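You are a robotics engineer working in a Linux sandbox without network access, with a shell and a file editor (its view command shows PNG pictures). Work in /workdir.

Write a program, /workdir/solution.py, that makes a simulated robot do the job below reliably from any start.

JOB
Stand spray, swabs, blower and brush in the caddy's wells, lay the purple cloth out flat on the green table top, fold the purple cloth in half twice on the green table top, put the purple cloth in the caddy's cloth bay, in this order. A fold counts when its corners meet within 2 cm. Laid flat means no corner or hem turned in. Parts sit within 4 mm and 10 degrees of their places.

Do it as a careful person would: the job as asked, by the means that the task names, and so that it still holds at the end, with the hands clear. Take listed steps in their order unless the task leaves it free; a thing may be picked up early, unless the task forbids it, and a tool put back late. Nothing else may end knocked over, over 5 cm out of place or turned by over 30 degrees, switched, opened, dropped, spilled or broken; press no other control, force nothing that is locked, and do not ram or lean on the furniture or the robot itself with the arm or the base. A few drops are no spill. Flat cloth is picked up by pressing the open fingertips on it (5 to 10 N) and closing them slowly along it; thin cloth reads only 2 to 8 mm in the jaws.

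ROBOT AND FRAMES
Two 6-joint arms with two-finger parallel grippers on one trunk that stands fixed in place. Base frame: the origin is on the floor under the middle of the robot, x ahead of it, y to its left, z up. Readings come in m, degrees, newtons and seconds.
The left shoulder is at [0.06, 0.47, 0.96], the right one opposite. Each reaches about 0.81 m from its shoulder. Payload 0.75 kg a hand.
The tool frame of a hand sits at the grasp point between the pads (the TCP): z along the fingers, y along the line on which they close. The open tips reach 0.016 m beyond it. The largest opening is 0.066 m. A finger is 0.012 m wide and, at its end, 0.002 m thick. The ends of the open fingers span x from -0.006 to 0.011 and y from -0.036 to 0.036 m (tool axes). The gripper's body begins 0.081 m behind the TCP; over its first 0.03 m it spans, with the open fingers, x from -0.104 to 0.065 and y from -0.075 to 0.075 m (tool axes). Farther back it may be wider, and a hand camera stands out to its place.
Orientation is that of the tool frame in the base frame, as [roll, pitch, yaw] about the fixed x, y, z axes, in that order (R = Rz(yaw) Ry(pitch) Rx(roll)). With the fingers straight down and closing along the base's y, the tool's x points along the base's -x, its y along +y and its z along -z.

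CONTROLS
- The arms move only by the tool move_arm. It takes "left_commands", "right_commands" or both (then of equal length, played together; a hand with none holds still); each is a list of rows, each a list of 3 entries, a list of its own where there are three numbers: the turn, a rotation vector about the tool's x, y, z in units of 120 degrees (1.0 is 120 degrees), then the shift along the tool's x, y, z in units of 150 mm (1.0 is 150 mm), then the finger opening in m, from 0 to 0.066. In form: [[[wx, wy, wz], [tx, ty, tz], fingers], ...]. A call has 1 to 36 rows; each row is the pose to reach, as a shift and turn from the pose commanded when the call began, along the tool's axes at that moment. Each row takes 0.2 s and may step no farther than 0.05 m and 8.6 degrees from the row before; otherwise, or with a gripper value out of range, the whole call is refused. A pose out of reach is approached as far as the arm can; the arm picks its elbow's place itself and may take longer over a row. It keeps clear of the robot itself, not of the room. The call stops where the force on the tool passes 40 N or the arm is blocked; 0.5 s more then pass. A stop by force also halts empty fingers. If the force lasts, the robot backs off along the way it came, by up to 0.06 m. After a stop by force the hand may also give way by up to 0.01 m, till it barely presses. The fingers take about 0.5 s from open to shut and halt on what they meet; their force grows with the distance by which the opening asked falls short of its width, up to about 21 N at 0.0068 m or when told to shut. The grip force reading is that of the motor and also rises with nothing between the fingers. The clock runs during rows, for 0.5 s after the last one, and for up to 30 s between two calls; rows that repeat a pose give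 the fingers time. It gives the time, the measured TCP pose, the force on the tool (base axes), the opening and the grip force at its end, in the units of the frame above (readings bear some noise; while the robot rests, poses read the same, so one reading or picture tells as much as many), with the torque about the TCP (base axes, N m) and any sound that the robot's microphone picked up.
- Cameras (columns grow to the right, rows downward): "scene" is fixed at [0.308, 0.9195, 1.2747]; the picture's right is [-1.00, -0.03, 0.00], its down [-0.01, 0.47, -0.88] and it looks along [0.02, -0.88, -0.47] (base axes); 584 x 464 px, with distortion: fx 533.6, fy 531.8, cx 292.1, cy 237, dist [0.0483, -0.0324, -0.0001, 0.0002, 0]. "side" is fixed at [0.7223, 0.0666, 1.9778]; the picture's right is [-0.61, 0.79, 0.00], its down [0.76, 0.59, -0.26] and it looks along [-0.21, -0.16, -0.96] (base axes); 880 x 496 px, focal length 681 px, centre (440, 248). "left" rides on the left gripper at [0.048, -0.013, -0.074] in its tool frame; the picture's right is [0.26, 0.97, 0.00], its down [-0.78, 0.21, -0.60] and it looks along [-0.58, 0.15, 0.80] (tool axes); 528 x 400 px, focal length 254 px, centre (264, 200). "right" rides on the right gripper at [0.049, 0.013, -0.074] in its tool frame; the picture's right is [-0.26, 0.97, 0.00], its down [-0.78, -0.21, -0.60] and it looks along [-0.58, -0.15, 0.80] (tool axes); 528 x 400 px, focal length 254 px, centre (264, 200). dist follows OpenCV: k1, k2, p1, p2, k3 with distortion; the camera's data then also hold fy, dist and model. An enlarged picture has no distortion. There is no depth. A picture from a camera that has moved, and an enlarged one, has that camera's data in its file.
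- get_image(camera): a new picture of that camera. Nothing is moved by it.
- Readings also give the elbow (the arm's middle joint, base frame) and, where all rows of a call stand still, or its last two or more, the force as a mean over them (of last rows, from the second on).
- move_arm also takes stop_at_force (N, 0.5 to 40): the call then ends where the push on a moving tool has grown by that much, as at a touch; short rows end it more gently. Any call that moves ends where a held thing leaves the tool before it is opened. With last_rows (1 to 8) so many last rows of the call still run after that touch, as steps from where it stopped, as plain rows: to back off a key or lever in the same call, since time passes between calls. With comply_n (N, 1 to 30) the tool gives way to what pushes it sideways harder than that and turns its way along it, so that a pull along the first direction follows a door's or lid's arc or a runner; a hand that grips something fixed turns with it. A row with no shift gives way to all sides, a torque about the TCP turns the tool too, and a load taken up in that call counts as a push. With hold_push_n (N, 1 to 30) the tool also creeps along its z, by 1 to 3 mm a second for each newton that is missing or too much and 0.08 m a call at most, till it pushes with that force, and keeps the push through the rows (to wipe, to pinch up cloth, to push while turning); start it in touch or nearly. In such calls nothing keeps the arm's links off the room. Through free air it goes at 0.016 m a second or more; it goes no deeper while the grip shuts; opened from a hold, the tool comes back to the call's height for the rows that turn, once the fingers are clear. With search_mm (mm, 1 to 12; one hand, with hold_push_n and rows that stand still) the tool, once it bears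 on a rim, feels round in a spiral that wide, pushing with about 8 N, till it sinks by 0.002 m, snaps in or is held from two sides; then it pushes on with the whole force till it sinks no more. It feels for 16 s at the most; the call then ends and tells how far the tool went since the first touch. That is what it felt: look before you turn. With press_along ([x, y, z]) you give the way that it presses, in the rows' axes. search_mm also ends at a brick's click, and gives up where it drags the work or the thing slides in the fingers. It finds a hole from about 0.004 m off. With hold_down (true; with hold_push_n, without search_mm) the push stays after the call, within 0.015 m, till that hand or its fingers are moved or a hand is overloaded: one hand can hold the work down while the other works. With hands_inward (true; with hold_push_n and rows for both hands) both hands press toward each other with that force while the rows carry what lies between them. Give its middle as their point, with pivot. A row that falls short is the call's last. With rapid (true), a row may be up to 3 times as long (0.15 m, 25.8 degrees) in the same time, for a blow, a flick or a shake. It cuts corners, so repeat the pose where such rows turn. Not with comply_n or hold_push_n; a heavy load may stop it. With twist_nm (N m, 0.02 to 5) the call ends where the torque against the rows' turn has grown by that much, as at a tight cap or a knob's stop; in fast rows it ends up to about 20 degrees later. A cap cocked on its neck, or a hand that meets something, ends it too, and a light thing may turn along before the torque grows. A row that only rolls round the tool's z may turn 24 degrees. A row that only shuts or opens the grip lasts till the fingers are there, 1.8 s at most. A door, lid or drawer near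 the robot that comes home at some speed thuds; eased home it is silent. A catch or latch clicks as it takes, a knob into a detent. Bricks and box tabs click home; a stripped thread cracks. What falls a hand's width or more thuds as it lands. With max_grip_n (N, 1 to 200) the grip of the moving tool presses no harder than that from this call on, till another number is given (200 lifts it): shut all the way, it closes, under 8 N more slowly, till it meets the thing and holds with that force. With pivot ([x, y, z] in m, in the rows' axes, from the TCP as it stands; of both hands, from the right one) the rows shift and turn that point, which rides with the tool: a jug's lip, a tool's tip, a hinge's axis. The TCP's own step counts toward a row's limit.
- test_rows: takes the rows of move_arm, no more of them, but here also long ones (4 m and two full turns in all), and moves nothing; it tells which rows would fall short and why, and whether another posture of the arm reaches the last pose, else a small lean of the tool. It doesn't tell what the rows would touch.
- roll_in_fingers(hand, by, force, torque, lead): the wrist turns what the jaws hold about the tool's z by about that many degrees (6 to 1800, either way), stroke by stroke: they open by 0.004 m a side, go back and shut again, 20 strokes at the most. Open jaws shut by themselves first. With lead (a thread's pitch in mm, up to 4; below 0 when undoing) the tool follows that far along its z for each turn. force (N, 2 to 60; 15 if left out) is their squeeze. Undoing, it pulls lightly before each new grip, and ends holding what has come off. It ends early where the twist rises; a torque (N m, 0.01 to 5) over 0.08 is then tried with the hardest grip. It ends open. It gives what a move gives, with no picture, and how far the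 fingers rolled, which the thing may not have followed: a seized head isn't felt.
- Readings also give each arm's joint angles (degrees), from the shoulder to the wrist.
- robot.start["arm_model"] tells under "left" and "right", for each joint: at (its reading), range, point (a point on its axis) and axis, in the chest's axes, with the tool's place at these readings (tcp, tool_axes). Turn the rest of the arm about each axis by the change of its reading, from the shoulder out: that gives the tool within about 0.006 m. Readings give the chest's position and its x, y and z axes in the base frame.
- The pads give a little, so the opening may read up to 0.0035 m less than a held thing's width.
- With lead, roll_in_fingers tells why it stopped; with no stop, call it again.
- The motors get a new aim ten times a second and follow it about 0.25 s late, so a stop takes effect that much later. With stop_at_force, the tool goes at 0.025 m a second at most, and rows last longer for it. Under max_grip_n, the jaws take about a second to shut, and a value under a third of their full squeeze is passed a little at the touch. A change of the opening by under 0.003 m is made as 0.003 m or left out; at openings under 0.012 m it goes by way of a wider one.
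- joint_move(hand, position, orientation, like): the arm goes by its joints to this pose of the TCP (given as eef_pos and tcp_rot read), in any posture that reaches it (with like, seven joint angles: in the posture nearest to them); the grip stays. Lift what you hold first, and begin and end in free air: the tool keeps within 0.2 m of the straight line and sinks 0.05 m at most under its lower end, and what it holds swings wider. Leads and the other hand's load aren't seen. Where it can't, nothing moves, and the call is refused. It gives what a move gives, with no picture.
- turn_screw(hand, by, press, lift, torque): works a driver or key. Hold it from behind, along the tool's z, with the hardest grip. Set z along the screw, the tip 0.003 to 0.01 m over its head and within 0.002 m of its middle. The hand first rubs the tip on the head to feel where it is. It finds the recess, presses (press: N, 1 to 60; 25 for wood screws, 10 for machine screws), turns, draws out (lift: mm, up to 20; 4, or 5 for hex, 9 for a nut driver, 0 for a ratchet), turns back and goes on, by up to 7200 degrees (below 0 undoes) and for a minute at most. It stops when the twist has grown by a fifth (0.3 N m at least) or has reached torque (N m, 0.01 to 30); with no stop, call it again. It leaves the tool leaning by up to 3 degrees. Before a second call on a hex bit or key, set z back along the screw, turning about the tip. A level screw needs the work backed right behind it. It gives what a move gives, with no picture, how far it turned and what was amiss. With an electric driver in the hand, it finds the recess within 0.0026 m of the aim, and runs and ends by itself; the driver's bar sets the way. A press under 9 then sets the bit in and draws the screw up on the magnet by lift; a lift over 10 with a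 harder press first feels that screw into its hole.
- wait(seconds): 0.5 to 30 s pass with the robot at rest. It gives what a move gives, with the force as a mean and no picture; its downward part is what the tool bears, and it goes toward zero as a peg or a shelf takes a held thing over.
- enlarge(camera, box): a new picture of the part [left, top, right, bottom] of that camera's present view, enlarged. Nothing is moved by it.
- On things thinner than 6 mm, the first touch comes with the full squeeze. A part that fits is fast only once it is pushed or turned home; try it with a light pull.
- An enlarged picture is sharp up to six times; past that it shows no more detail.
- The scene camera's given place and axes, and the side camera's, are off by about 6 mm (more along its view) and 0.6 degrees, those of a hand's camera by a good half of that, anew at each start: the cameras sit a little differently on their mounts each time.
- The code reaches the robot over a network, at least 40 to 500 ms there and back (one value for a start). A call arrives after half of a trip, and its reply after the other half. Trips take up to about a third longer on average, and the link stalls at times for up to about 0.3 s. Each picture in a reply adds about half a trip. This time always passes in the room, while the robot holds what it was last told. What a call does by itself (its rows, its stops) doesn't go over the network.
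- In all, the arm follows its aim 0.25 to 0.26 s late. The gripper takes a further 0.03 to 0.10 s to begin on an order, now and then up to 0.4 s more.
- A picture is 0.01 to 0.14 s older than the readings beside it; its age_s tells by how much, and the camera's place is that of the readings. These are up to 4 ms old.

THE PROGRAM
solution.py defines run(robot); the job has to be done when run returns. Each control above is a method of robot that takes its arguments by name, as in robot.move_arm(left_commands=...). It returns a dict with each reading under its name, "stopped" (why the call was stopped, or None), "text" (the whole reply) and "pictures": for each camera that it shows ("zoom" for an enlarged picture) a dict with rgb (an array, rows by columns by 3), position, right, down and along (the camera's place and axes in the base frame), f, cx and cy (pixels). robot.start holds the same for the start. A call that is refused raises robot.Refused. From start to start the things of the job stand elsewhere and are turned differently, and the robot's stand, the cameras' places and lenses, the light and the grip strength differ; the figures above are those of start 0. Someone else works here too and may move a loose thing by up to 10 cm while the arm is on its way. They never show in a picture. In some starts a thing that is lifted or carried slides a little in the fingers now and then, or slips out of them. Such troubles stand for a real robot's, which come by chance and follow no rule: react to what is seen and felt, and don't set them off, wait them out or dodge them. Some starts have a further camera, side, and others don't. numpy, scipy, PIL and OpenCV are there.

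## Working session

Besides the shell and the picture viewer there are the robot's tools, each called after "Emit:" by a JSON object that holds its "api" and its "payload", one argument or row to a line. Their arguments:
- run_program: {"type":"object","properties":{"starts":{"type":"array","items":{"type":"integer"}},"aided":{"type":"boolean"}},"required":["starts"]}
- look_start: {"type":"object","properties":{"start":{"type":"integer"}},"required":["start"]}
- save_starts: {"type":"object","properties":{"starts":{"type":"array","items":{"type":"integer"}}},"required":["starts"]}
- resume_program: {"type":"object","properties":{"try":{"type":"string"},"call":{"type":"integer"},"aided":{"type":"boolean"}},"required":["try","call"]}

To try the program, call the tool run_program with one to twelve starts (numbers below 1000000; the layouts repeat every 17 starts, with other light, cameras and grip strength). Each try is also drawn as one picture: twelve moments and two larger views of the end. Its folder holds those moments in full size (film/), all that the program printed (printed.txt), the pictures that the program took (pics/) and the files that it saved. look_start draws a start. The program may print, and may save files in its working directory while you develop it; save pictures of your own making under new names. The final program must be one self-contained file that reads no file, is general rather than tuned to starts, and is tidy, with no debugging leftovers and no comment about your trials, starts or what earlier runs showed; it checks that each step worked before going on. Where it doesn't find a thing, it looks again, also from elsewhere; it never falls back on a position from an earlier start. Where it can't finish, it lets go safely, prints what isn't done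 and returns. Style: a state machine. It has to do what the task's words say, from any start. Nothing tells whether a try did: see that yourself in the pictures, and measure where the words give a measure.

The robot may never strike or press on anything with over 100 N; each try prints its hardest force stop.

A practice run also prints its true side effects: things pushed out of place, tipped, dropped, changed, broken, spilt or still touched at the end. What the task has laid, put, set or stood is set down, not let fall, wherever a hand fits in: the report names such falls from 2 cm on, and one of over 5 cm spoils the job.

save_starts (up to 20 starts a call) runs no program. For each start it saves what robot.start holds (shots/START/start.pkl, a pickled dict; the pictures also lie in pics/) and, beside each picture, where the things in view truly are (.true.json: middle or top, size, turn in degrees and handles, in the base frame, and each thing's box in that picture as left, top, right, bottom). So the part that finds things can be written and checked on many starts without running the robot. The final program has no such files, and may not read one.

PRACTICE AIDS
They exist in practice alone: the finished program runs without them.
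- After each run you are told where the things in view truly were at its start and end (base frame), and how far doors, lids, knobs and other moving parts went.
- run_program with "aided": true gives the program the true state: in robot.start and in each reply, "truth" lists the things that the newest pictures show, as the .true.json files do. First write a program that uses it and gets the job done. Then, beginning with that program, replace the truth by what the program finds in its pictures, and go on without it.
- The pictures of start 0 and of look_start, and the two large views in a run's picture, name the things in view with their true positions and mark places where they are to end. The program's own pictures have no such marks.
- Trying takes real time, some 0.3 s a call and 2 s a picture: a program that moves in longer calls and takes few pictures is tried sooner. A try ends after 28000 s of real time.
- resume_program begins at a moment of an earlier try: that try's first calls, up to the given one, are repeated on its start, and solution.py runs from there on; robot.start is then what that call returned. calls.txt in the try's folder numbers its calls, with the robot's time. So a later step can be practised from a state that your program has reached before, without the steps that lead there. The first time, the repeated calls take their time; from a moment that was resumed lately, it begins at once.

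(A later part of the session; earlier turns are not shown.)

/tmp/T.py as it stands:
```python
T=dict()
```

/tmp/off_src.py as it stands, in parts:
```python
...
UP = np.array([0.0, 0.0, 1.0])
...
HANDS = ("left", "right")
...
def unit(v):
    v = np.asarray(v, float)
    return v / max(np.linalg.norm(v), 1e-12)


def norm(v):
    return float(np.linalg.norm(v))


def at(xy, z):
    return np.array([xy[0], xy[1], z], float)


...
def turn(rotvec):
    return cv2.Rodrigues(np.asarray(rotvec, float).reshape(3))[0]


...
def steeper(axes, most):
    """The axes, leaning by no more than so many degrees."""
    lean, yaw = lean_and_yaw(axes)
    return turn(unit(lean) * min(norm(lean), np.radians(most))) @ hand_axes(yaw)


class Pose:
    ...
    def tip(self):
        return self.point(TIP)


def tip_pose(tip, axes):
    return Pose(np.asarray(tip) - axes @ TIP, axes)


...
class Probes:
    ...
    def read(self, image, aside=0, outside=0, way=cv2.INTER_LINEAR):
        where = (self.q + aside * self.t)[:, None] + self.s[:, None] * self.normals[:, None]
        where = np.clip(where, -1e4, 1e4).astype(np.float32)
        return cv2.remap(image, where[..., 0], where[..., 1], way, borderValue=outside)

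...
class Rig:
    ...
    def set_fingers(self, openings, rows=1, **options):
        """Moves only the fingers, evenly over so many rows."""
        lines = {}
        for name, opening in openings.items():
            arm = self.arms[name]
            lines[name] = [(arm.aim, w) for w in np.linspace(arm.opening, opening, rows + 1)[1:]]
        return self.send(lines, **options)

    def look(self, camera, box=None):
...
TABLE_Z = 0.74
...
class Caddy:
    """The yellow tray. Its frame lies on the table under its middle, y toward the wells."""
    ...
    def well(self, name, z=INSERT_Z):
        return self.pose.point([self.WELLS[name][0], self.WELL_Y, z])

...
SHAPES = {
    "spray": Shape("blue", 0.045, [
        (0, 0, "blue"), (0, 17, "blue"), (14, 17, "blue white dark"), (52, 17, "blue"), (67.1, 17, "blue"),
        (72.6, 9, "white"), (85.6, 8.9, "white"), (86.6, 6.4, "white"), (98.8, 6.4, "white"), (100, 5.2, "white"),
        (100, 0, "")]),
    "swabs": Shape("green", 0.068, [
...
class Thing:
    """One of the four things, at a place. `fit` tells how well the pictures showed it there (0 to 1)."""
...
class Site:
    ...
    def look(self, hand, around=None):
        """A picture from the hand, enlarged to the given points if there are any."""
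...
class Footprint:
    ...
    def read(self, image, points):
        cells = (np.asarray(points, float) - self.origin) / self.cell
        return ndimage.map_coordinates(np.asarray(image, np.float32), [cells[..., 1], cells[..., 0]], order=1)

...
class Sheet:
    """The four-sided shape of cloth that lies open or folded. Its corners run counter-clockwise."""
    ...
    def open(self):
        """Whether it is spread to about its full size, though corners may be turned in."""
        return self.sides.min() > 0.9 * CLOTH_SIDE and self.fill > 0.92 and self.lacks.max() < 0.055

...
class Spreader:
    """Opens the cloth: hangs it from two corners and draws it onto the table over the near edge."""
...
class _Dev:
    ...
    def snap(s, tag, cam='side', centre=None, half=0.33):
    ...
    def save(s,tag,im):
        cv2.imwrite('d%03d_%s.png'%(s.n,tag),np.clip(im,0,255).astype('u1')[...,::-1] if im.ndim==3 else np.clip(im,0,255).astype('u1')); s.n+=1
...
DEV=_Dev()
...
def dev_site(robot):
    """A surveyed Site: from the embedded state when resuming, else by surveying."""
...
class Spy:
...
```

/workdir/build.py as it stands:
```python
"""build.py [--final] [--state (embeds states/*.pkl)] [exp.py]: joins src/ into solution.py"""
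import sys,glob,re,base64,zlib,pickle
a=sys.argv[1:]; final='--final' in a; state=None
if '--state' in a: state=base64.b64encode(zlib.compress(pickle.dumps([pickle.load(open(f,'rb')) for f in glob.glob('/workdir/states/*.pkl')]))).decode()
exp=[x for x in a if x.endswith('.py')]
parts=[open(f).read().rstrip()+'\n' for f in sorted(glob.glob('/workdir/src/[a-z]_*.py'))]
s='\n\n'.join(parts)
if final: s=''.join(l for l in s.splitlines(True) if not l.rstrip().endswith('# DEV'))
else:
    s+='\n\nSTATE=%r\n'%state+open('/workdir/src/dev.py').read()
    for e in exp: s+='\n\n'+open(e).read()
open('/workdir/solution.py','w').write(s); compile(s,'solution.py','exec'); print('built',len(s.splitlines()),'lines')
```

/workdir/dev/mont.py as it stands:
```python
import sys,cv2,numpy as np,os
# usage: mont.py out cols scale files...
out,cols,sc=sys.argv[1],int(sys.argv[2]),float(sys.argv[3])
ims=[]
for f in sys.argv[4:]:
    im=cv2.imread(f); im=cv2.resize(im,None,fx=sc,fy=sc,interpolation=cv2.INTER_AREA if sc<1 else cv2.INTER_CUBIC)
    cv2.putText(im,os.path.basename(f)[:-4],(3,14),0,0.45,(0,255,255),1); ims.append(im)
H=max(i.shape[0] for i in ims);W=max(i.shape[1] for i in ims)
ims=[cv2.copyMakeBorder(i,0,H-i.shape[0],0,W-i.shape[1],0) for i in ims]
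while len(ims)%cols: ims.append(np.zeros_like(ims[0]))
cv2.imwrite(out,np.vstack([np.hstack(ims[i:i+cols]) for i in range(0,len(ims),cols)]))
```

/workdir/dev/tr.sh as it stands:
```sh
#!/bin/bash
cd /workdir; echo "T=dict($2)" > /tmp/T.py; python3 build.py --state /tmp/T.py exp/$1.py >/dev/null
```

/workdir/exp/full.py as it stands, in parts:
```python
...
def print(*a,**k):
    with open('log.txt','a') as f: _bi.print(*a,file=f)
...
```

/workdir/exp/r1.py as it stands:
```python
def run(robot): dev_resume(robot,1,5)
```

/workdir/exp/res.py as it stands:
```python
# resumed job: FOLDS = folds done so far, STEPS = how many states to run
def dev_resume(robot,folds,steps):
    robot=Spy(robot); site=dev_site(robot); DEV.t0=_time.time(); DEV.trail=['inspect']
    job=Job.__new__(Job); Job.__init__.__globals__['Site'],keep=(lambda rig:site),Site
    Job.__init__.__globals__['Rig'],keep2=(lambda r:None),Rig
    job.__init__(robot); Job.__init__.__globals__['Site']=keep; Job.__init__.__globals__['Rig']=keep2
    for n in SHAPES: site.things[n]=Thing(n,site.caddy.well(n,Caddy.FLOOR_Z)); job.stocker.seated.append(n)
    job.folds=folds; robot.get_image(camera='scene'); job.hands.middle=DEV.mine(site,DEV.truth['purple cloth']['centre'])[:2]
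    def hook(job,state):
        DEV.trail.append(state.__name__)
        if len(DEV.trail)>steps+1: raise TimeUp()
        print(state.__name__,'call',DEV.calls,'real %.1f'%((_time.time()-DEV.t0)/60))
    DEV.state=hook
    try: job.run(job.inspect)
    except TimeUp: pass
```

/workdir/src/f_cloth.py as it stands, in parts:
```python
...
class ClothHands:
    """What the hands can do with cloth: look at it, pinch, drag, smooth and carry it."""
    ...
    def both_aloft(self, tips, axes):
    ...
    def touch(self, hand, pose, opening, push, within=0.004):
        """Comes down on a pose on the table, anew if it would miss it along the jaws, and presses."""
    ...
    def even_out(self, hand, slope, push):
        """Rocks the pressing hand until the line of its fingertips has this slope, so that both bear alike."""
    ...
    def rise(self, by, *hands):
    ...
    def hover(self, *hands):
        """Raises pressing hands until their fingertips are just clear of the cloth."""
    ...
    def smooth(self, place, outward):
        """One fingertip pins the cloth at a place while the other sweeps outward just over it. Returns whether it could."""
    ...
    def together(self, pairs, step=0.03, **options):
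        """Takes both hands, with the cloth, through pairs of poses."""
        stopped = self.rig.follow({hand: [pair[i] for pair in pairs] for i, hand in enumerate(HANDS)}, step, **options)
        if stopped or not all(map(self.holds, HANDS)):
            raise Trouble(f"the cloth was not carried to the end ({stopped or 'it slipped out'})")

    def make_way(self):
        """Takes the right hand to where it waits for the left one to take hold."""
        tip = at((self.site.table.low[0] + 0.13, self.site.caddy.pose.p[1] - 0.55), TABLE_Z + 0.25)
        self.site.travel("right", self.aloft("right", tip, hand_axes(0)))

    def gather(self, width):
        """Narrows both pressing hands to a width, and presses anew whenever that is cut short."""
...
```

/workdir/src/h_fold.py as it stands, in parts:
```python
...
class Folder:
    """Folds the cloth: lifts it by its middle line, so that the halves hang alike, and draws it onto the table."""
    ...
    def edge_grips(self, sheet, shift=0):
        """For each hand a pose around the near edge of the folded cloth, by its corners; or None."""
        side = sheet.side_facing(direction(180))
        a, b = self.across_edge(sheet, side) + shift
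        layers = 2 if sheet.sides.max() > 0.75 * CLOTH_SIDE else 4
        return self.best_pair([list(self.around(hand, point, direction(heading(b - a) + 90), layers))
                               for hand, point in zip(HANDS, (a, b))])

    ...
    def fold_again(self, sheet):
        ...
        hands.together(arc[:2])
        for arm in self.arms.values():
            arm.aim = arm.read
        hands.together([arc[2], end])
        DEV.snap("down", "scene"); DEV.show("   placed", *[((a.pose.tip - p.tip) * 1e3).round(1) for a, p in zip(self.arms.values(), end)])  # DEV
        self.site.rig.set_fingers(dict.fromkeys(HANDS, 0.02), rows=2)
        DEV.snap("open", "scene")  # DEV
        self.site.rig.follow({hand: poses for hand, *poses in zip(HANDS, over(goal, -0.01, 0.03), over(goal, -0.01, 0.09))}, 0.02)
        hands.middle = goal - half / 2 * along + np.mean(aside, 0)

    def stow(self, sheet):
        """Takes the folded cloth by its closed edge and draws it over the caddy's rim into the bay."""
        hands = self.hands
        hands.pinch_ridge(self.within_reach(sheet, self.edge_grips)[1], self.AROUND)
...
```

View /workdir/dev/m.png

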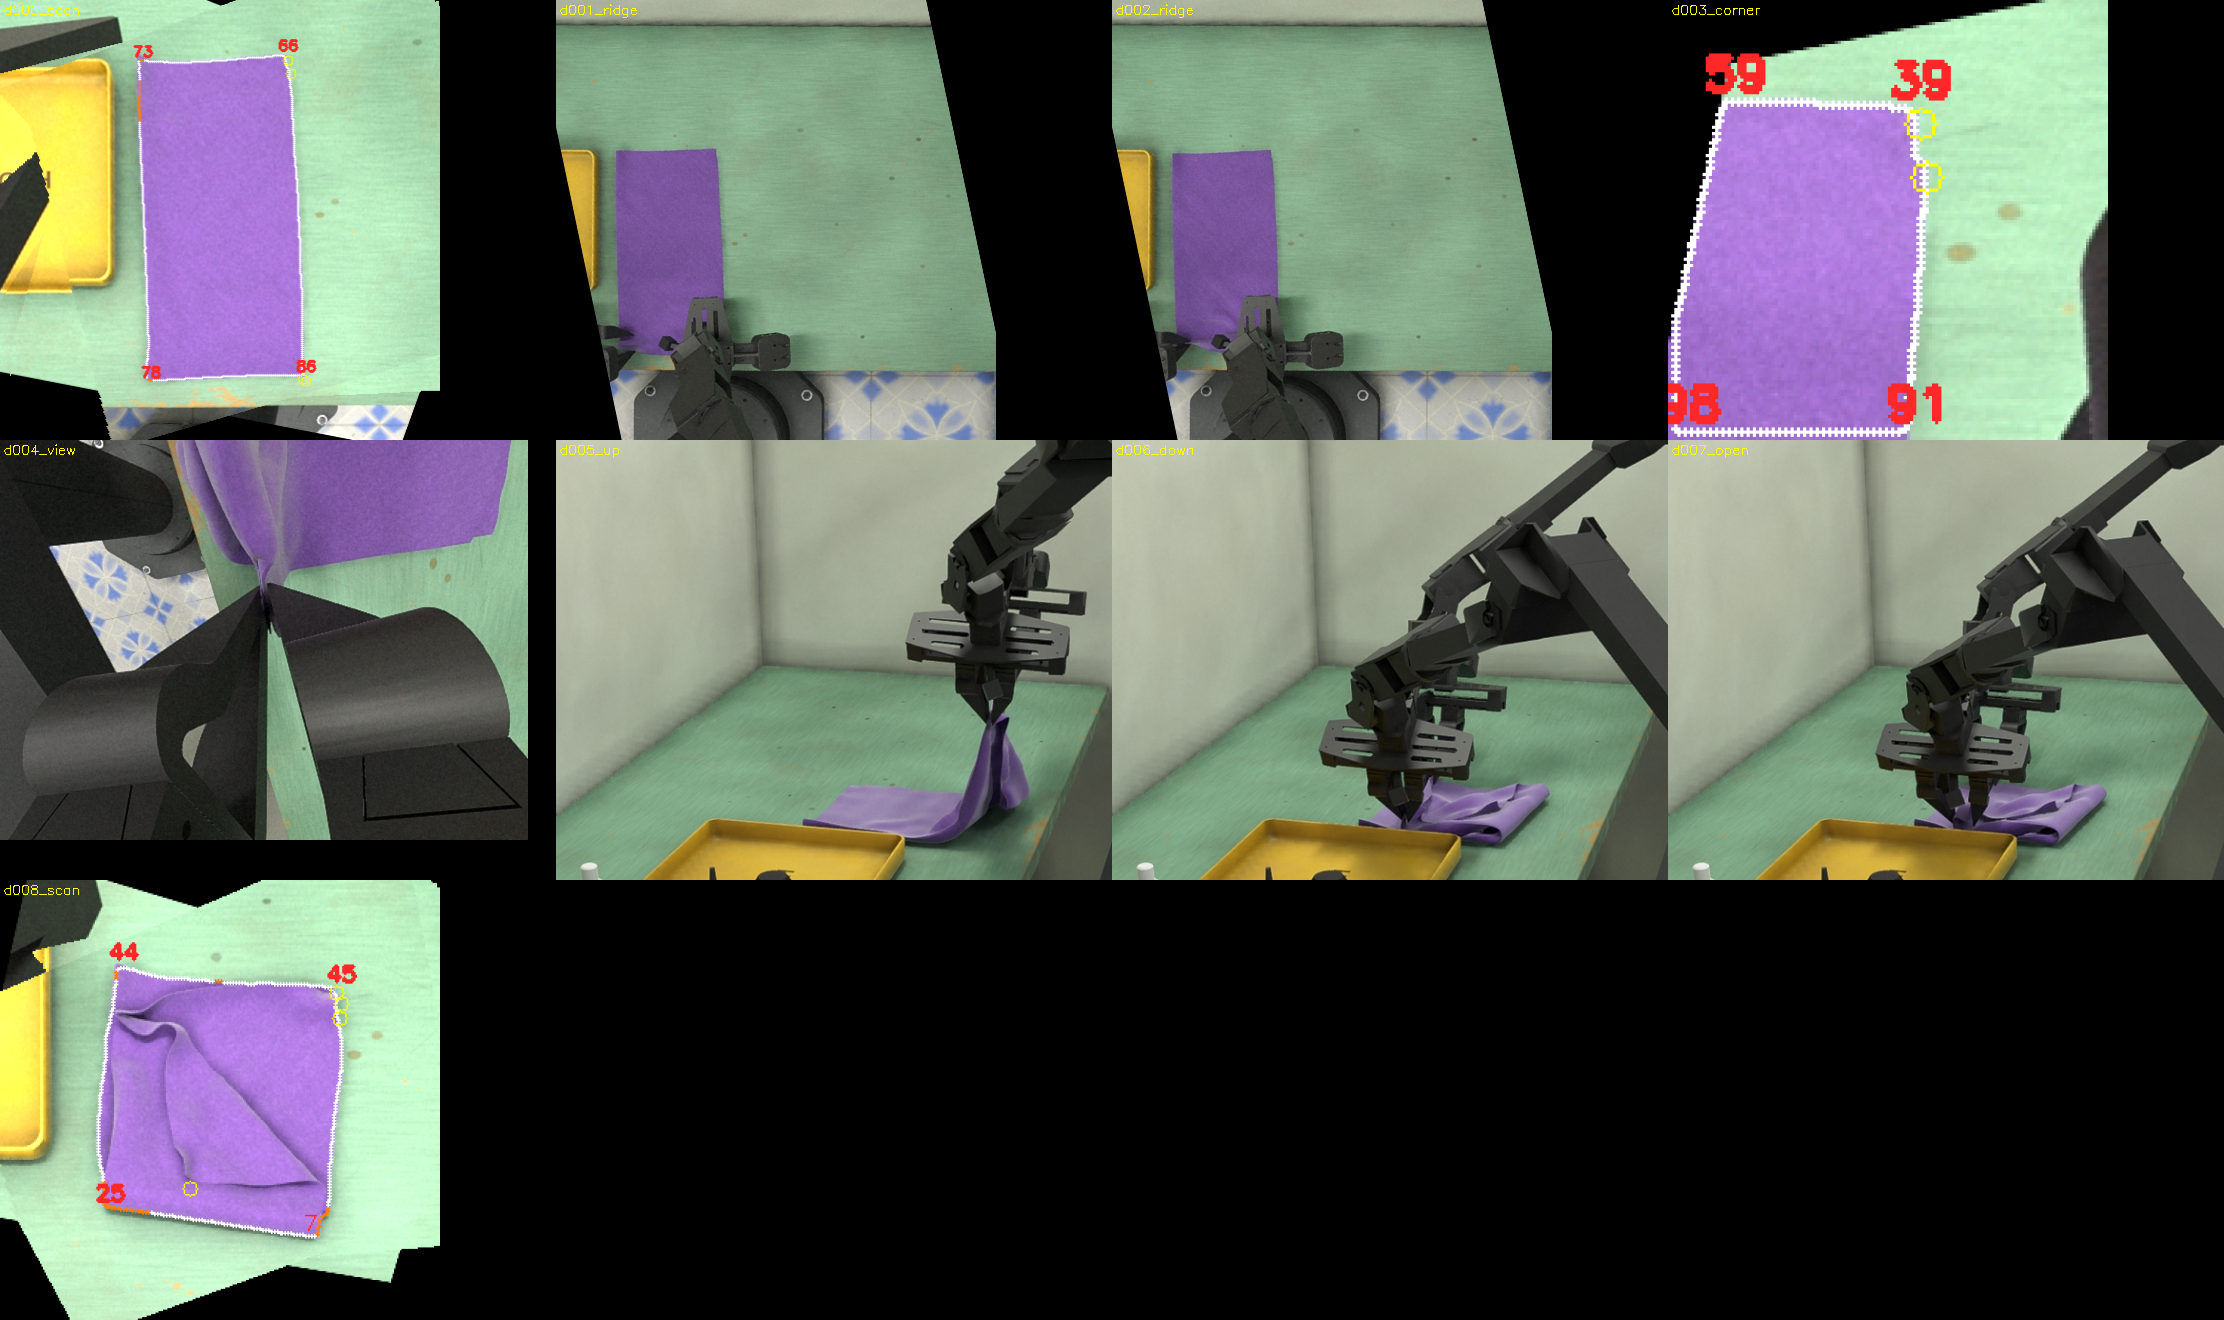

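```bash
cd /workdir && cat dev/show.sh; python3 dev/mont.py dev/m.png 4 0.75 runs/068_start11/d00[4-8]* runs/068_start11/d01[1-3]*
```

```text
#!/bin/bash
# show.sh run_dir cols scale [glob]
python3 /workdir/dev/mont.py /workdir/dev/m.png $2 $3 $(ls /workdir/runs/$1/${4:-d*}.png)
```

View /workdir/dev/m.png

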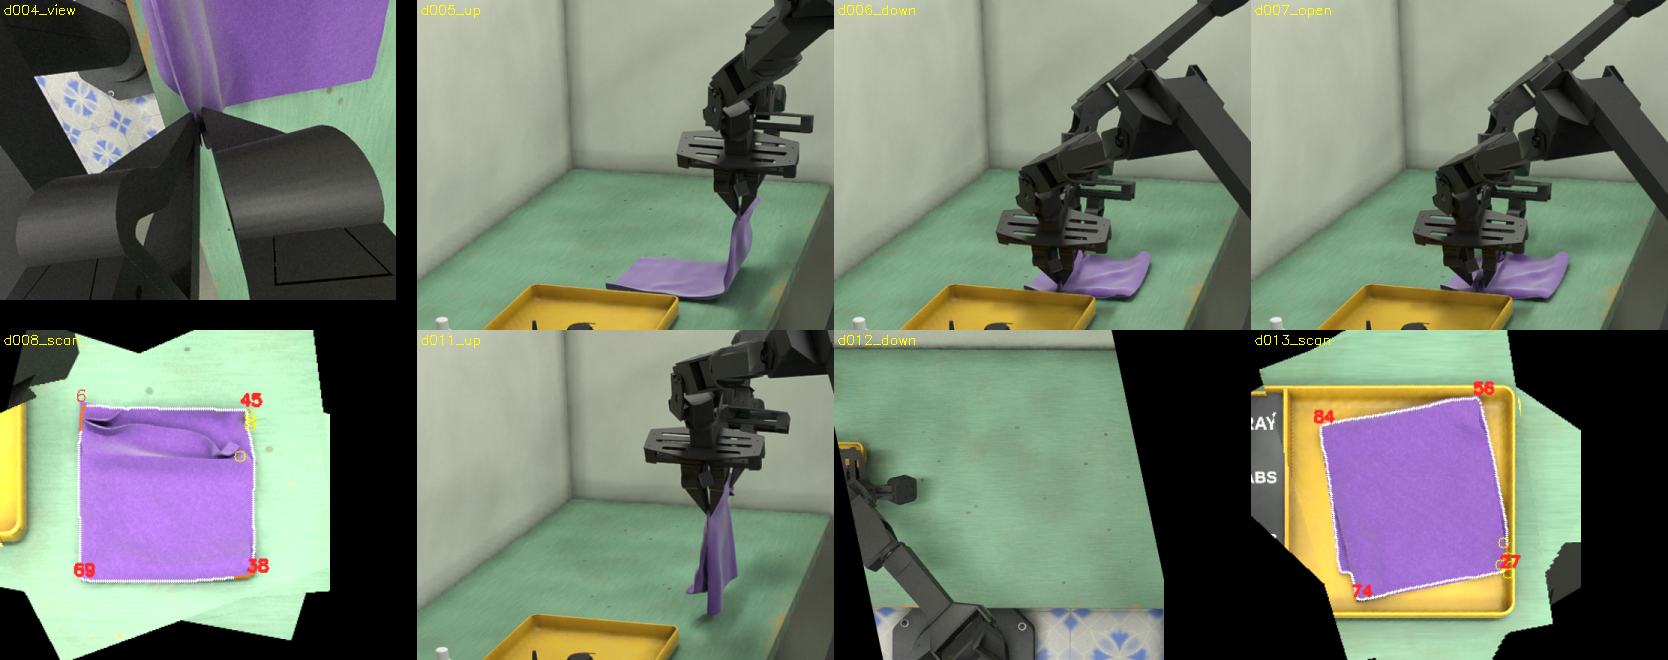

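```bash
cd /workdir && python3 - <<'E'
p='src/h_fold.py'; s=open(p).read()
s=s.replace('''        hands.middle = goal - half / 2 * along + np.mean(aside, 0)
''','''        hands.middle = goal - half / 2 * along + np.mean(aside, 0)
        for offset in aside[::-1]:
            hands.smooth(goal + offset - 0.056 * along, along)
            DEV.snap("smoothed", "scene")  # DEV
''')
open(p,'w').write(s)
E
python3 build.py --state exp/res.py exp/r1.py
```

```text
built 2796 lines
```

Emit:
{"api": "resume_program", "payload": {
  "try": "051_start11",
  "call": 246,
  "aided": true
}}

```text
start 11: the program ran to its end; ended at 600 s after 90 calls; force stops 0; side effects: none; picture: runs/069_start11/film.png
truly, at the start (base frame, m): blue spray bottle middle [0.338, 0.325, 0.79], turned -48.0 degrees; white swab pot middle [0.332, 0.181, 0.777], turned 66.0 degrees; red dust blower middle [0.379, -0.07, 0.794], turned -85.0 degrees; dusting brush middle [0.318, 0.401, 0.793], turned 159.0 degrees; purple cloth middle [0.555, -0.207, 0.755], its own corners [[0.555, -0.087, 0.741], [0.498, -0.162, 0.741], [0.531, -0.348, 0.745], [0.63, -0.185, 0.741]], 26% lying open; green table top top [0.536, -0.108, 0.74], turned 90.0 degrees; caddy's cloth bay top [0.5, 0.126, 0.744], turned -90.0 degrees; yellow cleaning caddy middle [0.5, 0.19, 0.753], turned -90.0 degrees
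truly, at the end (base frame, m): blue spray bottle middle [0.578, 0.324, 0.794], turned -112.0 degrees; white swab pot middle [0.528, 0.324, 0.781], turned 91.0 degrees; red dust blower middle [0.471, 0.324, 0.798], turned -46.0 degrees; dusting brush middle [0.422, 0.324, 0.797], turned 151.0 degrees; purple cloth middle [0.486, 0.141, 0.751], its own corners [[0.385, 0.163, 0.771], [0.376, 0.153, 0.773], [0.406, 0.047, 0.745], [0.453, 0.038, 0.745]], 31% lying open; green table top top [0.536, -0.108, 0.74], turned 90.0 degrees; caddy's cloth bay top [0.501, 0.125, 0.744], turned -90.0 degrees; yellow cleaning caddy middle [0.501, 0.19, 0.753], turned -90.0 degrees
.746]] 0.26 0.765 {}
   placed [ 0.3 -1.1  0.9] [0.1 1.1 2.2]
  snap 7 open [[0.472, -0.17, 0.765], [0.504, -0.176, 0.742], [0.519, -0.173, 0.741], [0.463, -0.166, 0.745]] 0.26 0.768 {}
  snap 8 smoothed [[0.511, -0.174, 0.742], [0.497, -0.174, 0.741], [0.513, -0.172, 0.741], [0.498, -0.17, 0.754]] 0.26 0.765 {}
  snap 9 smoothed [[0.51, -0.168, 0.742], [0.497, -0.169, 0.741], [0.512, -0.166, 0.741], [0.497, -0.166, 0.754]] 0.26 0.762 {}
inspect call 47 real 4.7
   scan d010 area 0.26  open 0.26 [[508, -165, 2], [495, -166, 1], [510, -163, 1], [495, -163, 14]]
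     sheet [159, 159, 157, 155] fill 1.01 lacks [2, 3, 4, 3] raised [4, 1, 4, 1] at [357, -166] pairs [3, 13, 13, 15, 18, 20]
stow call 54 real 4.8
      miss left [-1.3  2.9 -3.1] 0.005
      miss right [ 0.9 -0.  -0.7] 0.002
   ridge (array([ 1.2, -2.4,  7.6]), 'yaw -91 lean 30 slope 0.082', array([-1.3,  2.4, 11.7])) (array([-0.9, -0.2,  3.3]), 'yaw -90 lean 5 slope 0.080', array([ 0.9,  0.6, 10.2]))
   !! move_arm stopped in row 5 (right hand): the held thing left the tool; the commanded pose is now the measured one []
        cut short at [0.0151, 0.0143] [array([ 1.5, -0.9,  0.8]), array([0. , 0.6, 3.7])]
  snap 11 ridge [[0.497, -0.171, 0.743], [0.485, -0.171, 0.741], [0.5, -0.171, 0.741], [0.482, -0.172, 0.753]] 0.23 0.763 {}
      hover [-0.6  1.1  0.2] [-2.2 -1.8  0.9]
      hover [-1.4  2.2  0.5] [-1.8 -1.3  2.8]
      hover [-1.9  2.6  0.7] [-1.6 -1.2  2.9]
      hover [-1.8  2.8  1.1] [-1.5 -1.   3. ]
      hover [-1.4  0.4  5. ] [-1.4 -0.9  3.1]
         (array([-2.2, -6.2, 11.6]), 0.0149, array([-3.3,  3.8, -0.6])) (array([0.9, 0.6, 6.2]), 0.0134, array([-2.8, -3.5,  0.3]))
         (array([-1.4, -7.4, 13.4]), 0.0027, array([-1.4,  2.5,  0.7])) (array([1.5, 1. , 6.6]), 0.0077, array([-2.6, -1.7,  0.3]))
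  snap 12 ridge [[0.499, -0.161, 0.743], [0.489, -0.167, 0.742], [0.504, -0.166, 0.741], [0.478, -0.167, 0.753]] 0.22 0.767 {}
  snap 13 up [[0.372, -0.113, 0.741], [0.354, -0.133, 0.741], [0.354, -0.171, 0.758], [0.376, -0.171, 0.797]] 0.07 0.928 {}
   widths [0.0026, 0.0076]
  snap 14 down [[0.385, 0.162, 0.77], [0.375, 0.153, 0.772], [0.406, 0.046, 0.745], [0.452, 0.039, 0.745]] 0.27 0.796 {}
check_bay call 82 real 9.2
   scan d015 area 0.31  open 0.31 [[382, 165, 31], [373, 155, 33], [404, 49, 5], [451, 41, 5]]
     sheet [155, 175, 191, 174] fill 1.01 lacks [1, 4, 18, 8] raised [2, 6, 7, 2] at [409, 41] pairs [14, 48, 114, 121, 141, 145]
   in bay [-0.1198 -0.0849] [0.084  0.0999]
```

```bash
cd /workdir && r=$(ls -d runs/069*); head -22 $r/printed.txt | tail -18 | cut -c1-200;  python3 dev/mont.py dev/m.png 4 0.65 $r/d00[7-9]* $r/d01[0345]*
```

```text
      miss left [-0.4 -3.1  2.3] -0.003
      miss right [ 1.9 -0.3  0.9] -0.003
   ridge (array([1.8, 0.7, 7. ]), 'yaw -89 lean 30 slope 0.049', array([-1.3,  5. , 11.5])) (array([-1.9,  0.3,  3.4]), 'yaw -88 lean 10 slope 0.053', array([-2.1, -3.5, 12.6]))
  snap 1 ridge [[0.316, -0.159, 0.758], [0.596, -0.162, 0.742], [0.61, -0.16, 0.741], [0.316, -0.16, 0.741]] 0.48 0.758 {}
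      hover [-0.4  1.1  0.1] [-1.1 -1.3  1. ]
      hover [-0.   0.4  1.5] [ 0.2 -0.4  2.9]
      hover [ 0.7 -0.2  2.9] [ 0.2 -0.4  3. ]
         (array([-0.3, -1.5,  9.5]), 0.0151, array([-2.1,  3.4, -0.7])) (array([-2.6, -0. ,  6.4]), 0.0145, array([-1.3, -1.9, -2.1]))
         (array([-0.7, -3. , 11.2]), 0.0031, array([-2.5,  4.1, -0.7])) (array([-2.3, -0.1,  6.6]), 0.0022, array([ 0.5,  0.9, -0.4]))
  snap 2 ridge [[0.322, -0.16, 0.759], [0.594, -0.163, 0.742], [0.609, -0.16, 0.741], [0.313, -0.156, 0.741]] 0.47 0.759 {}
  snap 5 up [[0.33, -0.16, 0.878], [0.5, -0.176, 0.742], [0.516, -0.173, 0.741], [0.32, -0.155, 0.858]] 0.32 0.879 {}
   corner [ 0.5186 -0.1724] [ 0.2077 -0.0085] [0.0031, 0.0022]
  snap 6 down [[0.478, -0.17, 0.765], [0.504, -0.176, 0.742], [0.519, -0.173, 0.741], [0.466, -0.164, 0.746]] 0.26 0.765 {}
   placed [ 0.3 -1.1  0.9] [0.1 1.1 2.2]
  snap 7 open [[0.472, -0.17, 0.765], [0.504, -0.176, 0.742], [0.519, -0.173, 0.741], [0.463, -0.166, 0.745]] 0.26 0.768 {}
  snap 8 smoothed [[0.511, -0.174, 0.742], [0.497, -0.174, 0.741], [0.513, -0.172, 0.741], [0.498, -0.17, 0.754]] 0.26 0.765 {}
  snap 9 smoothed [[0.51, -0.168, 0.742], [0.497, -0.169, 0.741], [0.512, -0.166, 0.741], [0.497, -0.166, 0.754]] 0.26 0.762 {}
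inspect call 47 real 4.7
```

View /workdir/dev/m.png

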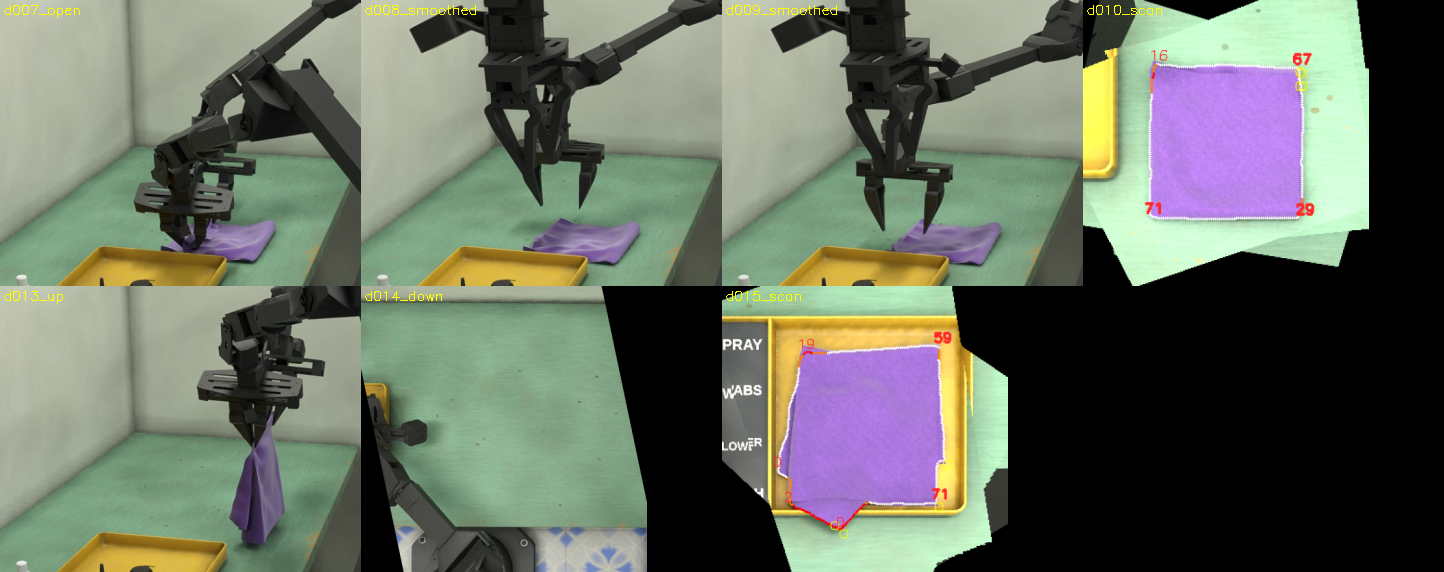

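```bash
cd /workdir && r=$(ls -d runs/069*); wc -l $r/calls.txt; sed -n '286,303p' $r/calls.txt | cut -c1-150; grep -h -A3 '^stow' runs/051_start{3,7,11}/log.txt | cut -c1-200; grep -h 'widths\|^         (' runs/064*/printed.txt | cut -c1-200
```

```text
336 runs/069_start11/calls.txt
286 510.2 s move_arm
287 510.3 s enlarge
288 512.4 s move_arm
289 513.9 s move_arm
290 515.8 s move_arm
291 518.2 s move_arm
292 519.5 s move_arm
293 519.6 s enlarge
294 525.2 s move_arm
295 525.3 s get_image
296 525.5 s enlarge
297 527.5 s move_arm
298 527.6 s enlarge
299 529.5 s move_arm
300 529.6 s enlarge
301 536.4 s move_arm
302 540.1 s move_arm
303 541.4 s move_arm
stow  call 379 t 725.4 real 33.2
   pinch right [ 0.448 -0.139] yaw 93 lean 31 0.0087
   pinch left [ 0.439 -0.028] yaw -83 lean 31 0.0023
  snap 20 up [[0.42, -0.115, 0.741], [0.428, -0.121, 0.749], [0.427, -0.152, 0.776], [0.437, -0.16, 0.758]] 0.07 0.923 {}
--
stow  call 326 t 650.9 real 29.5
   pinch right [ 0.393 -0.147] yaw -88 lean 12 0.003
   pinch left [ 0.389 -0.036] yaw -86 lean 31 0.0021
  snap 13 up [[0.377, -0.157, 0.763], [0.418, -0.153, 0.806], [0.393, -0.148, 0.759], [0.391, -0.171, 0.78]] 0.07 0.935 {}
--
stow  call 272 t 499.5 real 25.4
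   pinch right [ 0.445 -0.136] yaw 91 lean 12 0.0029
   pinch left [ 0.442 -0.027] yaw 93 lean 31 0.003
  snap 11 up [[0.406, -0.159, 0.777], [0.424, -0.152, 0.786], [0.42, -0.157, 0.761], [0.41, -0.148, 0.764]] 0.07 0.93 {}
         (array([ 0.2, -1.9, 12.4]), 0.0139, array([-9.3,  8.8,  2.3])) (array([ 4.7,  1.1, 14.1]), 0.0121, array([-0.4, -0.5, -1.8]))
         (array([ 1.4, -2.2, 12.3]), 0.0025, array([ 1.1, -0.5,  1.4])) (array([ 6.2,  2.2, 16.4]), 0.0026, array([ 4.1,  1.7, -1.7]))
   widths [0.0025, 0.0026]
         (array([ 1.2, -0. , 12.5]), 0.0144, array([-10.3,  10.5,   2.1])) (array([-3. , -0.3,  7.9]), 0.0122, array([-2.7, -1.4, -1. ]))
         (array([ 1.4, -0.8, 12.8]), 0.0072, array([-3.2,  3.6,  1.5])) (array([-1.5,  0.4,  9.7]), 0.0039, array([-1.7, -0.4, -0.2]))
   widths [0.0069, 0.0039]
```

```bash
cd /workdir && cat > exp/p6.py <<'E'
# around grasp of the folded square in stages, with close-ups
def run(robot):
    robot=Spy(robot); site=dev_site(robot); H=ClothHands(site); S=Spreader(H); F=Folder(S); rig=site.rig
    for n in SHAPES: site.things[n]=Thing(n,site.caddy.well(n,Caddy.FLOOR_Z))
    def truth():
        robot.get_image(camera='scene'); return np.array(DEV.truth['purple cloth']['own_corners'])*1e3
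    sh=Sheet.__new__(Sheet); sh.corners=np.array(T.get('corners',[[.357,-.166],[.512,-.166],[.513,-.008],[.356,-.007]])); sh.sides=np.linalg.norm(np.roll(sh.corners,-1,0)-sh.corners,axis=1)
    F.BITE,F.AROUND,F.INSET=T.get('bite',.04),T.get('gap',.05),T.get('inset',.018)
    H.LEANS=T.get('leans',H.LEANS)
    poses=F.edge_grips(sh)
    if 'slope' in T: poses=[tip_pose(p.tip,turn((np.sign(p.R[2,1])*T['slope']-p.R[2,1])*unit(np.cross(p.R[:,1],UP)))@p.R) for p in poses]
    c0=truth()
    def show(tag):
        c=truth(); print(tag,(c-c0).round().astype(int)[:,[0,2]].tolist(),'w',[a.width for a in H.arms.values()],'top',DEV.truth['purple cloth']['top_z'])
        for h in T.get('cams',['right']): DEV.save(tag,cv2.resize(rig.look(h,(184,70,344,210)).rgb,(400,350)))
    H.make_way()
    for hand,pose in zip(HANDS,poses):
        H.touch(hand,pose,F.AROUND,H.PUSH); H.even_out(hand,pose.R[2,1],H.PUSH)
    print([(((a.pose.tip-p.tip)*1e3).round(1),round(a.pose.R[2,1],3)) for a,p in zip(H.arms.values(),poses)]); show('down')
    for st in T['stages']:
        if st=='hover': H.hover(*HANDS)
        elif st=='rise': H.rise(.02,*HANDS)
        elif st>=.015 and H.arms['right'].opening>st: H.gather(st)
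        else: rig.set_fingers(dict.fromkeys(HANDS,st),rows=2)
        show(str(st))
    a,b=(H.arms[h].pose.tip[:2] for h in HANDS); axes=[steeper(H.arms[h].pose.R,10) for h in HANDS]; b=b+.004*unit(b-a)
    H.together([H.both_aloft([at(p,TABLE_Z+z) for p in (a,b)],axes) for z in (.08,.17)],rest=4); show('hang')
    print('below tip',(H.arms['right'].pose.tip[2]*1e3-truth()[:,2]).round())
E
dev/tr.sh p6 "stages=[.035,.025,.015,'hover',0,'rise']"
```

```text
(no output)
```

Emit:
{"api": "resume_program", "payload": {
  "try": "069_start11",
  "call": 293,
  "aided": true
}}

```text
start 11: the program ran to its end; ended at 573 s after 46 calls; force stops 0; side effects: cc cloth is still touched; picture: runs/070_start11/film.png
truly, at the start (base frame, m): blue spray bottle middle [0.338, 0.325, 0.79], turned -48.0 degrees; white swab pot middle [0.332, 0.181, 0.777], turned 66.0 degrees; red dust blower middle [0.379, -0.07, 0.794], turned -85.0 degrees; dusting brush middle [0.318, 0.401, 0.793], turned 159.0 degrees; purple cloth middle [0.555, -0.207, 0.755], its own corners [[0.555, -0.087, 0.741], [0.498, -0.162, 0.741], [0.531, -0.348, 0.745], [0.63, -0.185, 0.741]], 26% lying open; green table top top [0.536, -0.108, 0.74], turned 90.0 degrees; caddy's cloth bay top [0.5, 0.126, 0.744], turned -90.0 degrees; yellow cleaning caddy middle [0.5, 0.19, 0.753], turned -90.0 degrees
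truly, at the end (base frame, m): blue spray bottle middle [0.578, 0.324, 0.794], turned -112.0 degrees; white swab pot middle [0.528, 0.324, 0.781], turned 91.0 degrees; red dust blower middle [0.471, 0.324, 0.798], turned -46.0 degrees; dusting brush middle [0.422, 0.324, 0.797], turned 151.0 degrees; purple cloth middle [0.369, -0.078, 0.842], its own corners [[0.393, -0.1, 0.741], [0.37, -0.107, 0.741], [0.369, -0.147, 0.758], [0.385, -0.173, 0.804]], 8% lying open; green table top top [0.536, -0.108, 0.74], turned 90.0 degrees; caddy's cloth bay top [0.501, 0.125, 0.744], turned -90.0 degrees; yellow cleaning caddy middle [0.501, 0.19, 0.753], turned -90.0 degrees
[(array([ 1.2, -1.9,  7.7]), np.float64(0.081)), (array([0.8, 1.2, 4.5]), np.float64(0.081))]
down [[0, 0], [0, 0], [0, 0], [0, 0]] w [0.05, 0.0498] top 0.762
0.035 [[-9, 1], [-9, 0], [-9, 0], [-11, -1]] w [0.0335, 0.0348] top 0.762
   !! move_arm stopped in row 1 (left hand): the held thing left the tool; the commanded pose is now the measured one []
        cut short at [0.0238, 0.0248] [array([ 1.5, -1.2,  0.6]), array([1. , 0.1, 4.8])]
0.025 [[-11, 1], [-11, 0], [-11, 0], [-13, -1]] w [0.0239, 0.0248] top 0.765
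   !! move_arm stopped in row 1 (right hand): the held thing left the tool; the commanded pose is now the measured one []
        cut short at [0.0141, 0.0145] [array([ 1.1, -2.2,  0.8]), array([ 0.1, -0.4,  3.8])]
0.015 [[-13, 0], [-13, 0], [-14, 0], [-16, -1]] w [0.0141, 0.014] top 0.766
      hover [-0.6  1.5  0.5] [-2.3 -1.6  0.5]
      hover [-1.1  2.   0.7] [-2.8 -2.   1.3]
      hover [-1.2  2.5  0.8] [-2.5 -1.4  2.4]
      hover [-2.5  2.9  1.2] [-2.3 -1.2  2.6]
      hover [-1.5  1.   3.9] [-2.2 -1.1  2.9]
hover [[-12, 0], [-11, 0], [-13, 0], [-17, -1]] w [0.0139, 0.0134] top 0.77
0 [[-11, 1], [-7, 1], [-8, 0], [-18, -1]] w [0.0029, 0.0078] top 0.77
rise [[-14, 1], [-9, 1], [-10, 0], [-21, -1]] w [0.0029, 0.0078] top 0.783
hang [[-117, -1], [-127, 0], [-144, 16], [-113, 50]] w [0.0029, 0.0078] top 0.931
below tip [170. 170. 153. 107.]
```

```bash
cd /workdir; r=$(ls -d runs/070*); python3 dev/mont.py dev/m.png 4 0.9 $r/d0*
```

```text
(no output)
```

View /workdir/dev/m.png

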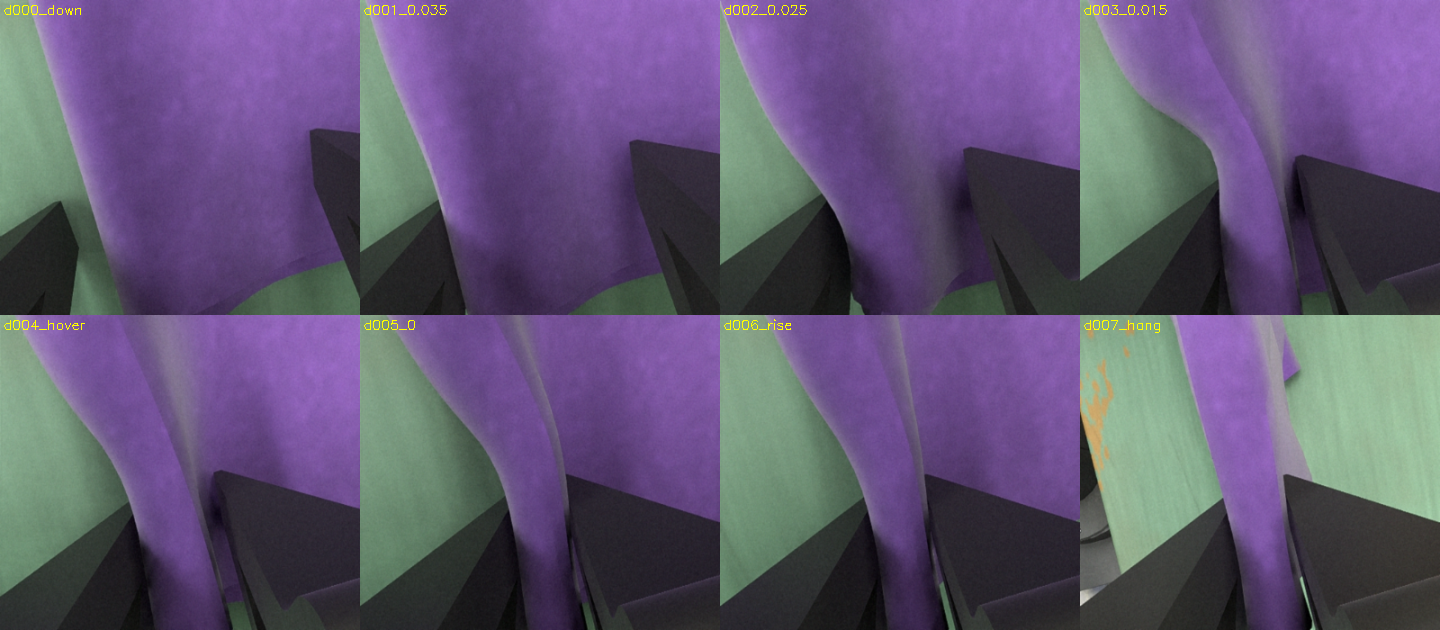

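```bash
cd /workdir && dev/tr.sh p6 "stages=[.015,'hover',0,'rise'],leans=(37,-37),inset=.016"
```

```text
(no output)
```

Emit:
{"api": "resume_program", "payload": {
  "try": "069_start11",
  "call": 293,
  "aided": true
}}

```text
start 11: the program ran to its end; ended at 559 s after 35 calls; force stops 0; side effects: cc cloth is still touched; picture: runs/071_start11/film.png
truly, at the start (base frame, m): blue spray bottle middle [0.338, 0.325, 0.79], turned -48.0 degrees; white swab pot middle [0.332, 0.181, 0.777], turned 66.0 degrees; red dust blower middle [0.379, -0.07, 0.794], turned -85.0 degrees; dusting brush middle [0.318, 0.401, 0.793], turned 159.0 degrees; purple cloth middle [0.555, -0.207, 0.755], its own corners [[0.555, -0.087, 0.741], [0.498, -0.162, 0.741], [0.531, -0.348, 0.745], [0.63, -0.185, 0.741]], 26% lying open; green table top top [0.536, -0.108, 0.74], turned 90.0 degrees; caddy's cloth bay top [0.5, 0.126, 0.744], turned -90.0 degrees; yellow cleaning caddy middle [0.5, 0.19, 0.753], turned -90.0 degrees
truly, at the end (base frame, m): blue spray bottle middle [0.578, 0.324, 0.794], turned -112.0 degrees; white swab pot middle [0.528, 0.324, 0.781], turned 91.0 degrees; red dust blower middle [0.471, 0.324, 0.798], turned -46.0 degrees; dusting brush middle [0.422, 0.324, 0.797], turned 151.0 degrees; purple cloth middle [0.375, -0.097, 0.845], its own corners [[0.381, -0.176, 0.78], [0.376, -0.172, 0.778], [0.37, -0.166, 0.756], [0.393, -0.183, 0.807]], 6% lying open; green table top top [0.536, -0.108, 0.74], turned 90.0 degrees; caddy's cloth bay top [0.501, 0.125, 0.744], turned -90.0 degrees; yellow cleaning caddy middle [0.501, 0.19, 0.753], turned -90.0 degrees
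[(array([ 2.6, -1.4,  7.9]), np.float64(0.076)), (array([2.6, 2. , 7. ]), np.float64(-0.08))]
down [[0, 0], [0, 0], [0, 0], [0, 0]] w [0.0502, 0.0497] top 0.762
   !! move_arm stopped in row 5 (left hand): the held thing left the tool; the commanded pose is now the measured one []
        cut short at [0.0149, 0.013] [array([-2.1,  1.7,  2.6]), array([-0.1, -0.3,  1.9])]
0.015 [[-14, 1], [-13, 0], [-13, 0], [-20, -1]] w [0.015, 0.0133] top 0.767
      hover [-0.2  0.4  0. ] [-2.1 -1.4  0.3]
      hover [-0.3  0.6  0.1] [-2.  -1.5  0.4]
      hover [-0.4  1.1  0.4] [-2.  -1.6  0.6]
      hover [-0.4  1.6  0.5] [-2.1 -1.9  1. ]
      hover [-1.7  1.1  1.6] [-2.  -1.5  2.1]
hover [[-14, 1], [-12, 0], [-12, 0], [-19, -1]] w [0.0149, 0.0132] top 0.769
0 [[-12, 1], [-9, 0], [-9, 0], [-23, -1]] w [0.0025, 0.003] top 0.772
rise [[-13, 1], [-9, 1], [-9, 0], [-23, -1]] w [0.0025, 0.003] top 0.791
hang [[-127, 38], [-117, 37], [-135, 15], [-103, 53]] w [0.0025, 0.003] top 0.932
below tip [129. 131. 153. 102.]
```

```bash
cd /workdir && dev/tr.sh p6 "stages=[.015,'hover',0,'rise'],gap=.064,bite=.055,slope=.065"
```

```text
(no output)
```

Emit:
{"api": "resume_program", "payload": {
  "try": "069_start11",
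  "call": 293,
  "aided": true
}}

```text
start 11: the program ran to its end; ended at 560 s after 33 calls; force stops 1, the hardest at 40 N; side effects: cc cloth is still touched; picture: runs/072_start11/film.png
truly, at the start (base frame, m): blue spray bottle middle [0.338, 0.325, 0.79], turned -48.0 degrees; white swab pot middle [0.332, 0.181, 0.777], turned 66.0 degrees; red dust blower middle [0.379, -0.07, 0.794], turned -85.0 degrees; dusting brush middle [0.318, 0.401, 0.793], turned 159.0 degrees; purple cloth middle [0.555, -0.207, 0.755], its own corners [[0.555, -0.087, 0.741], [0.498, -0.162, 0.741], [0.531, -0.348, 0.745], [0.63, -0.185, 0.741]], 26% lying open; green table top top [0.536, -0.108, 0.74], turned 90.0 degrees; caddy's cloth bay top [0.5, 0.126, 0.744], turned -90.0 degrees; yellow cleaning caddy middle [0.5, 0.19, 0.753], turned -90.0 degrees
truly, at the end (base frame, m): blue spray bottle middle [0.578, 0.324, 0.794], turned -112.0 degrees; white swab pot middle [0.528, 0.324, 0.781], turned 91.0 degrees; red dust blower middle [0.471, 0.324, 0.798], turned -46.0 degrees; dusting brush middle [0.422, 0.324, 0.797], turned 151.0 degrees; purple cloth middle [0.372, -0.103, 0.858], its own corners [[0.397, -0.181, 0.803], [0.396, -0.184, 0.817], [0.39, -0.183, 0.788], [0.415, -0.167, 0.833]], 7% lying open; green table top top [0.536, -0.108, 0.74], turned 90.0 degrees; caddy's cloth bay top [0.501, 0.125, 0.744], turned -90.0 degrees; yellow cleaning caddy middle [0.501, 0.19, 0.753], turned -90.0 degrees
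[(array([1.2, 0.4, 7.3]), np.float64(0.062)), (array([-0.1,  0.7,  4.6]), np.float64(0.065))]
down [[0, 0], [0, 0], [0, 0], [0, 0]] w [0.066, 0.0657] top 0.762
   !! move_arm stopped in row 3 (left hand): the force on the tool passed its limit at 40 N (the readings are from after the  []
        cut short at [0.0405, 0.0425] [array([ 3. , -2.9,  0.3]), array([2.5, 1.7, 2.2])]
0.015 [[-26, 0], [-25, 0], [-26, 0], [-31, -1]] w [0.0157, 0.014] top 0.77
      hover [-1.4  1.3  0.6] [-2.2 -2.5  1.2]
      hover [-1.6  1.9  0.7] [-1.2 -1.7  3.2]
      hover [-1.2  1.5  2.3] [-1.5 -0.7  3.4]
hover [[-22, 0], [-20, 0], [-21, 0], [-32, -1]] w [0.0154, 0.0161] top 0.773
0 [[-30, 0], [-29, 1], [-25, 0], [-42, -1]] w [0.0025, 0.0032] top 0.777
rise [[-34, 0], [-33, 1], [-29, 0], [-45, -1]] w [0.0025, 0.0032] top 0.789
hang [[-113, 61], [-101, 76], [-122, 46], [-82, 79]] w [0.0025, 0.0032] top 0.936
below tip [108.  94. 123.  78.]
```

```bash
cd /workdir; python3 dev/mont.py dev/m.png 6 0.65 runs/07[12]*/d0*
```

```text
(no output)
```

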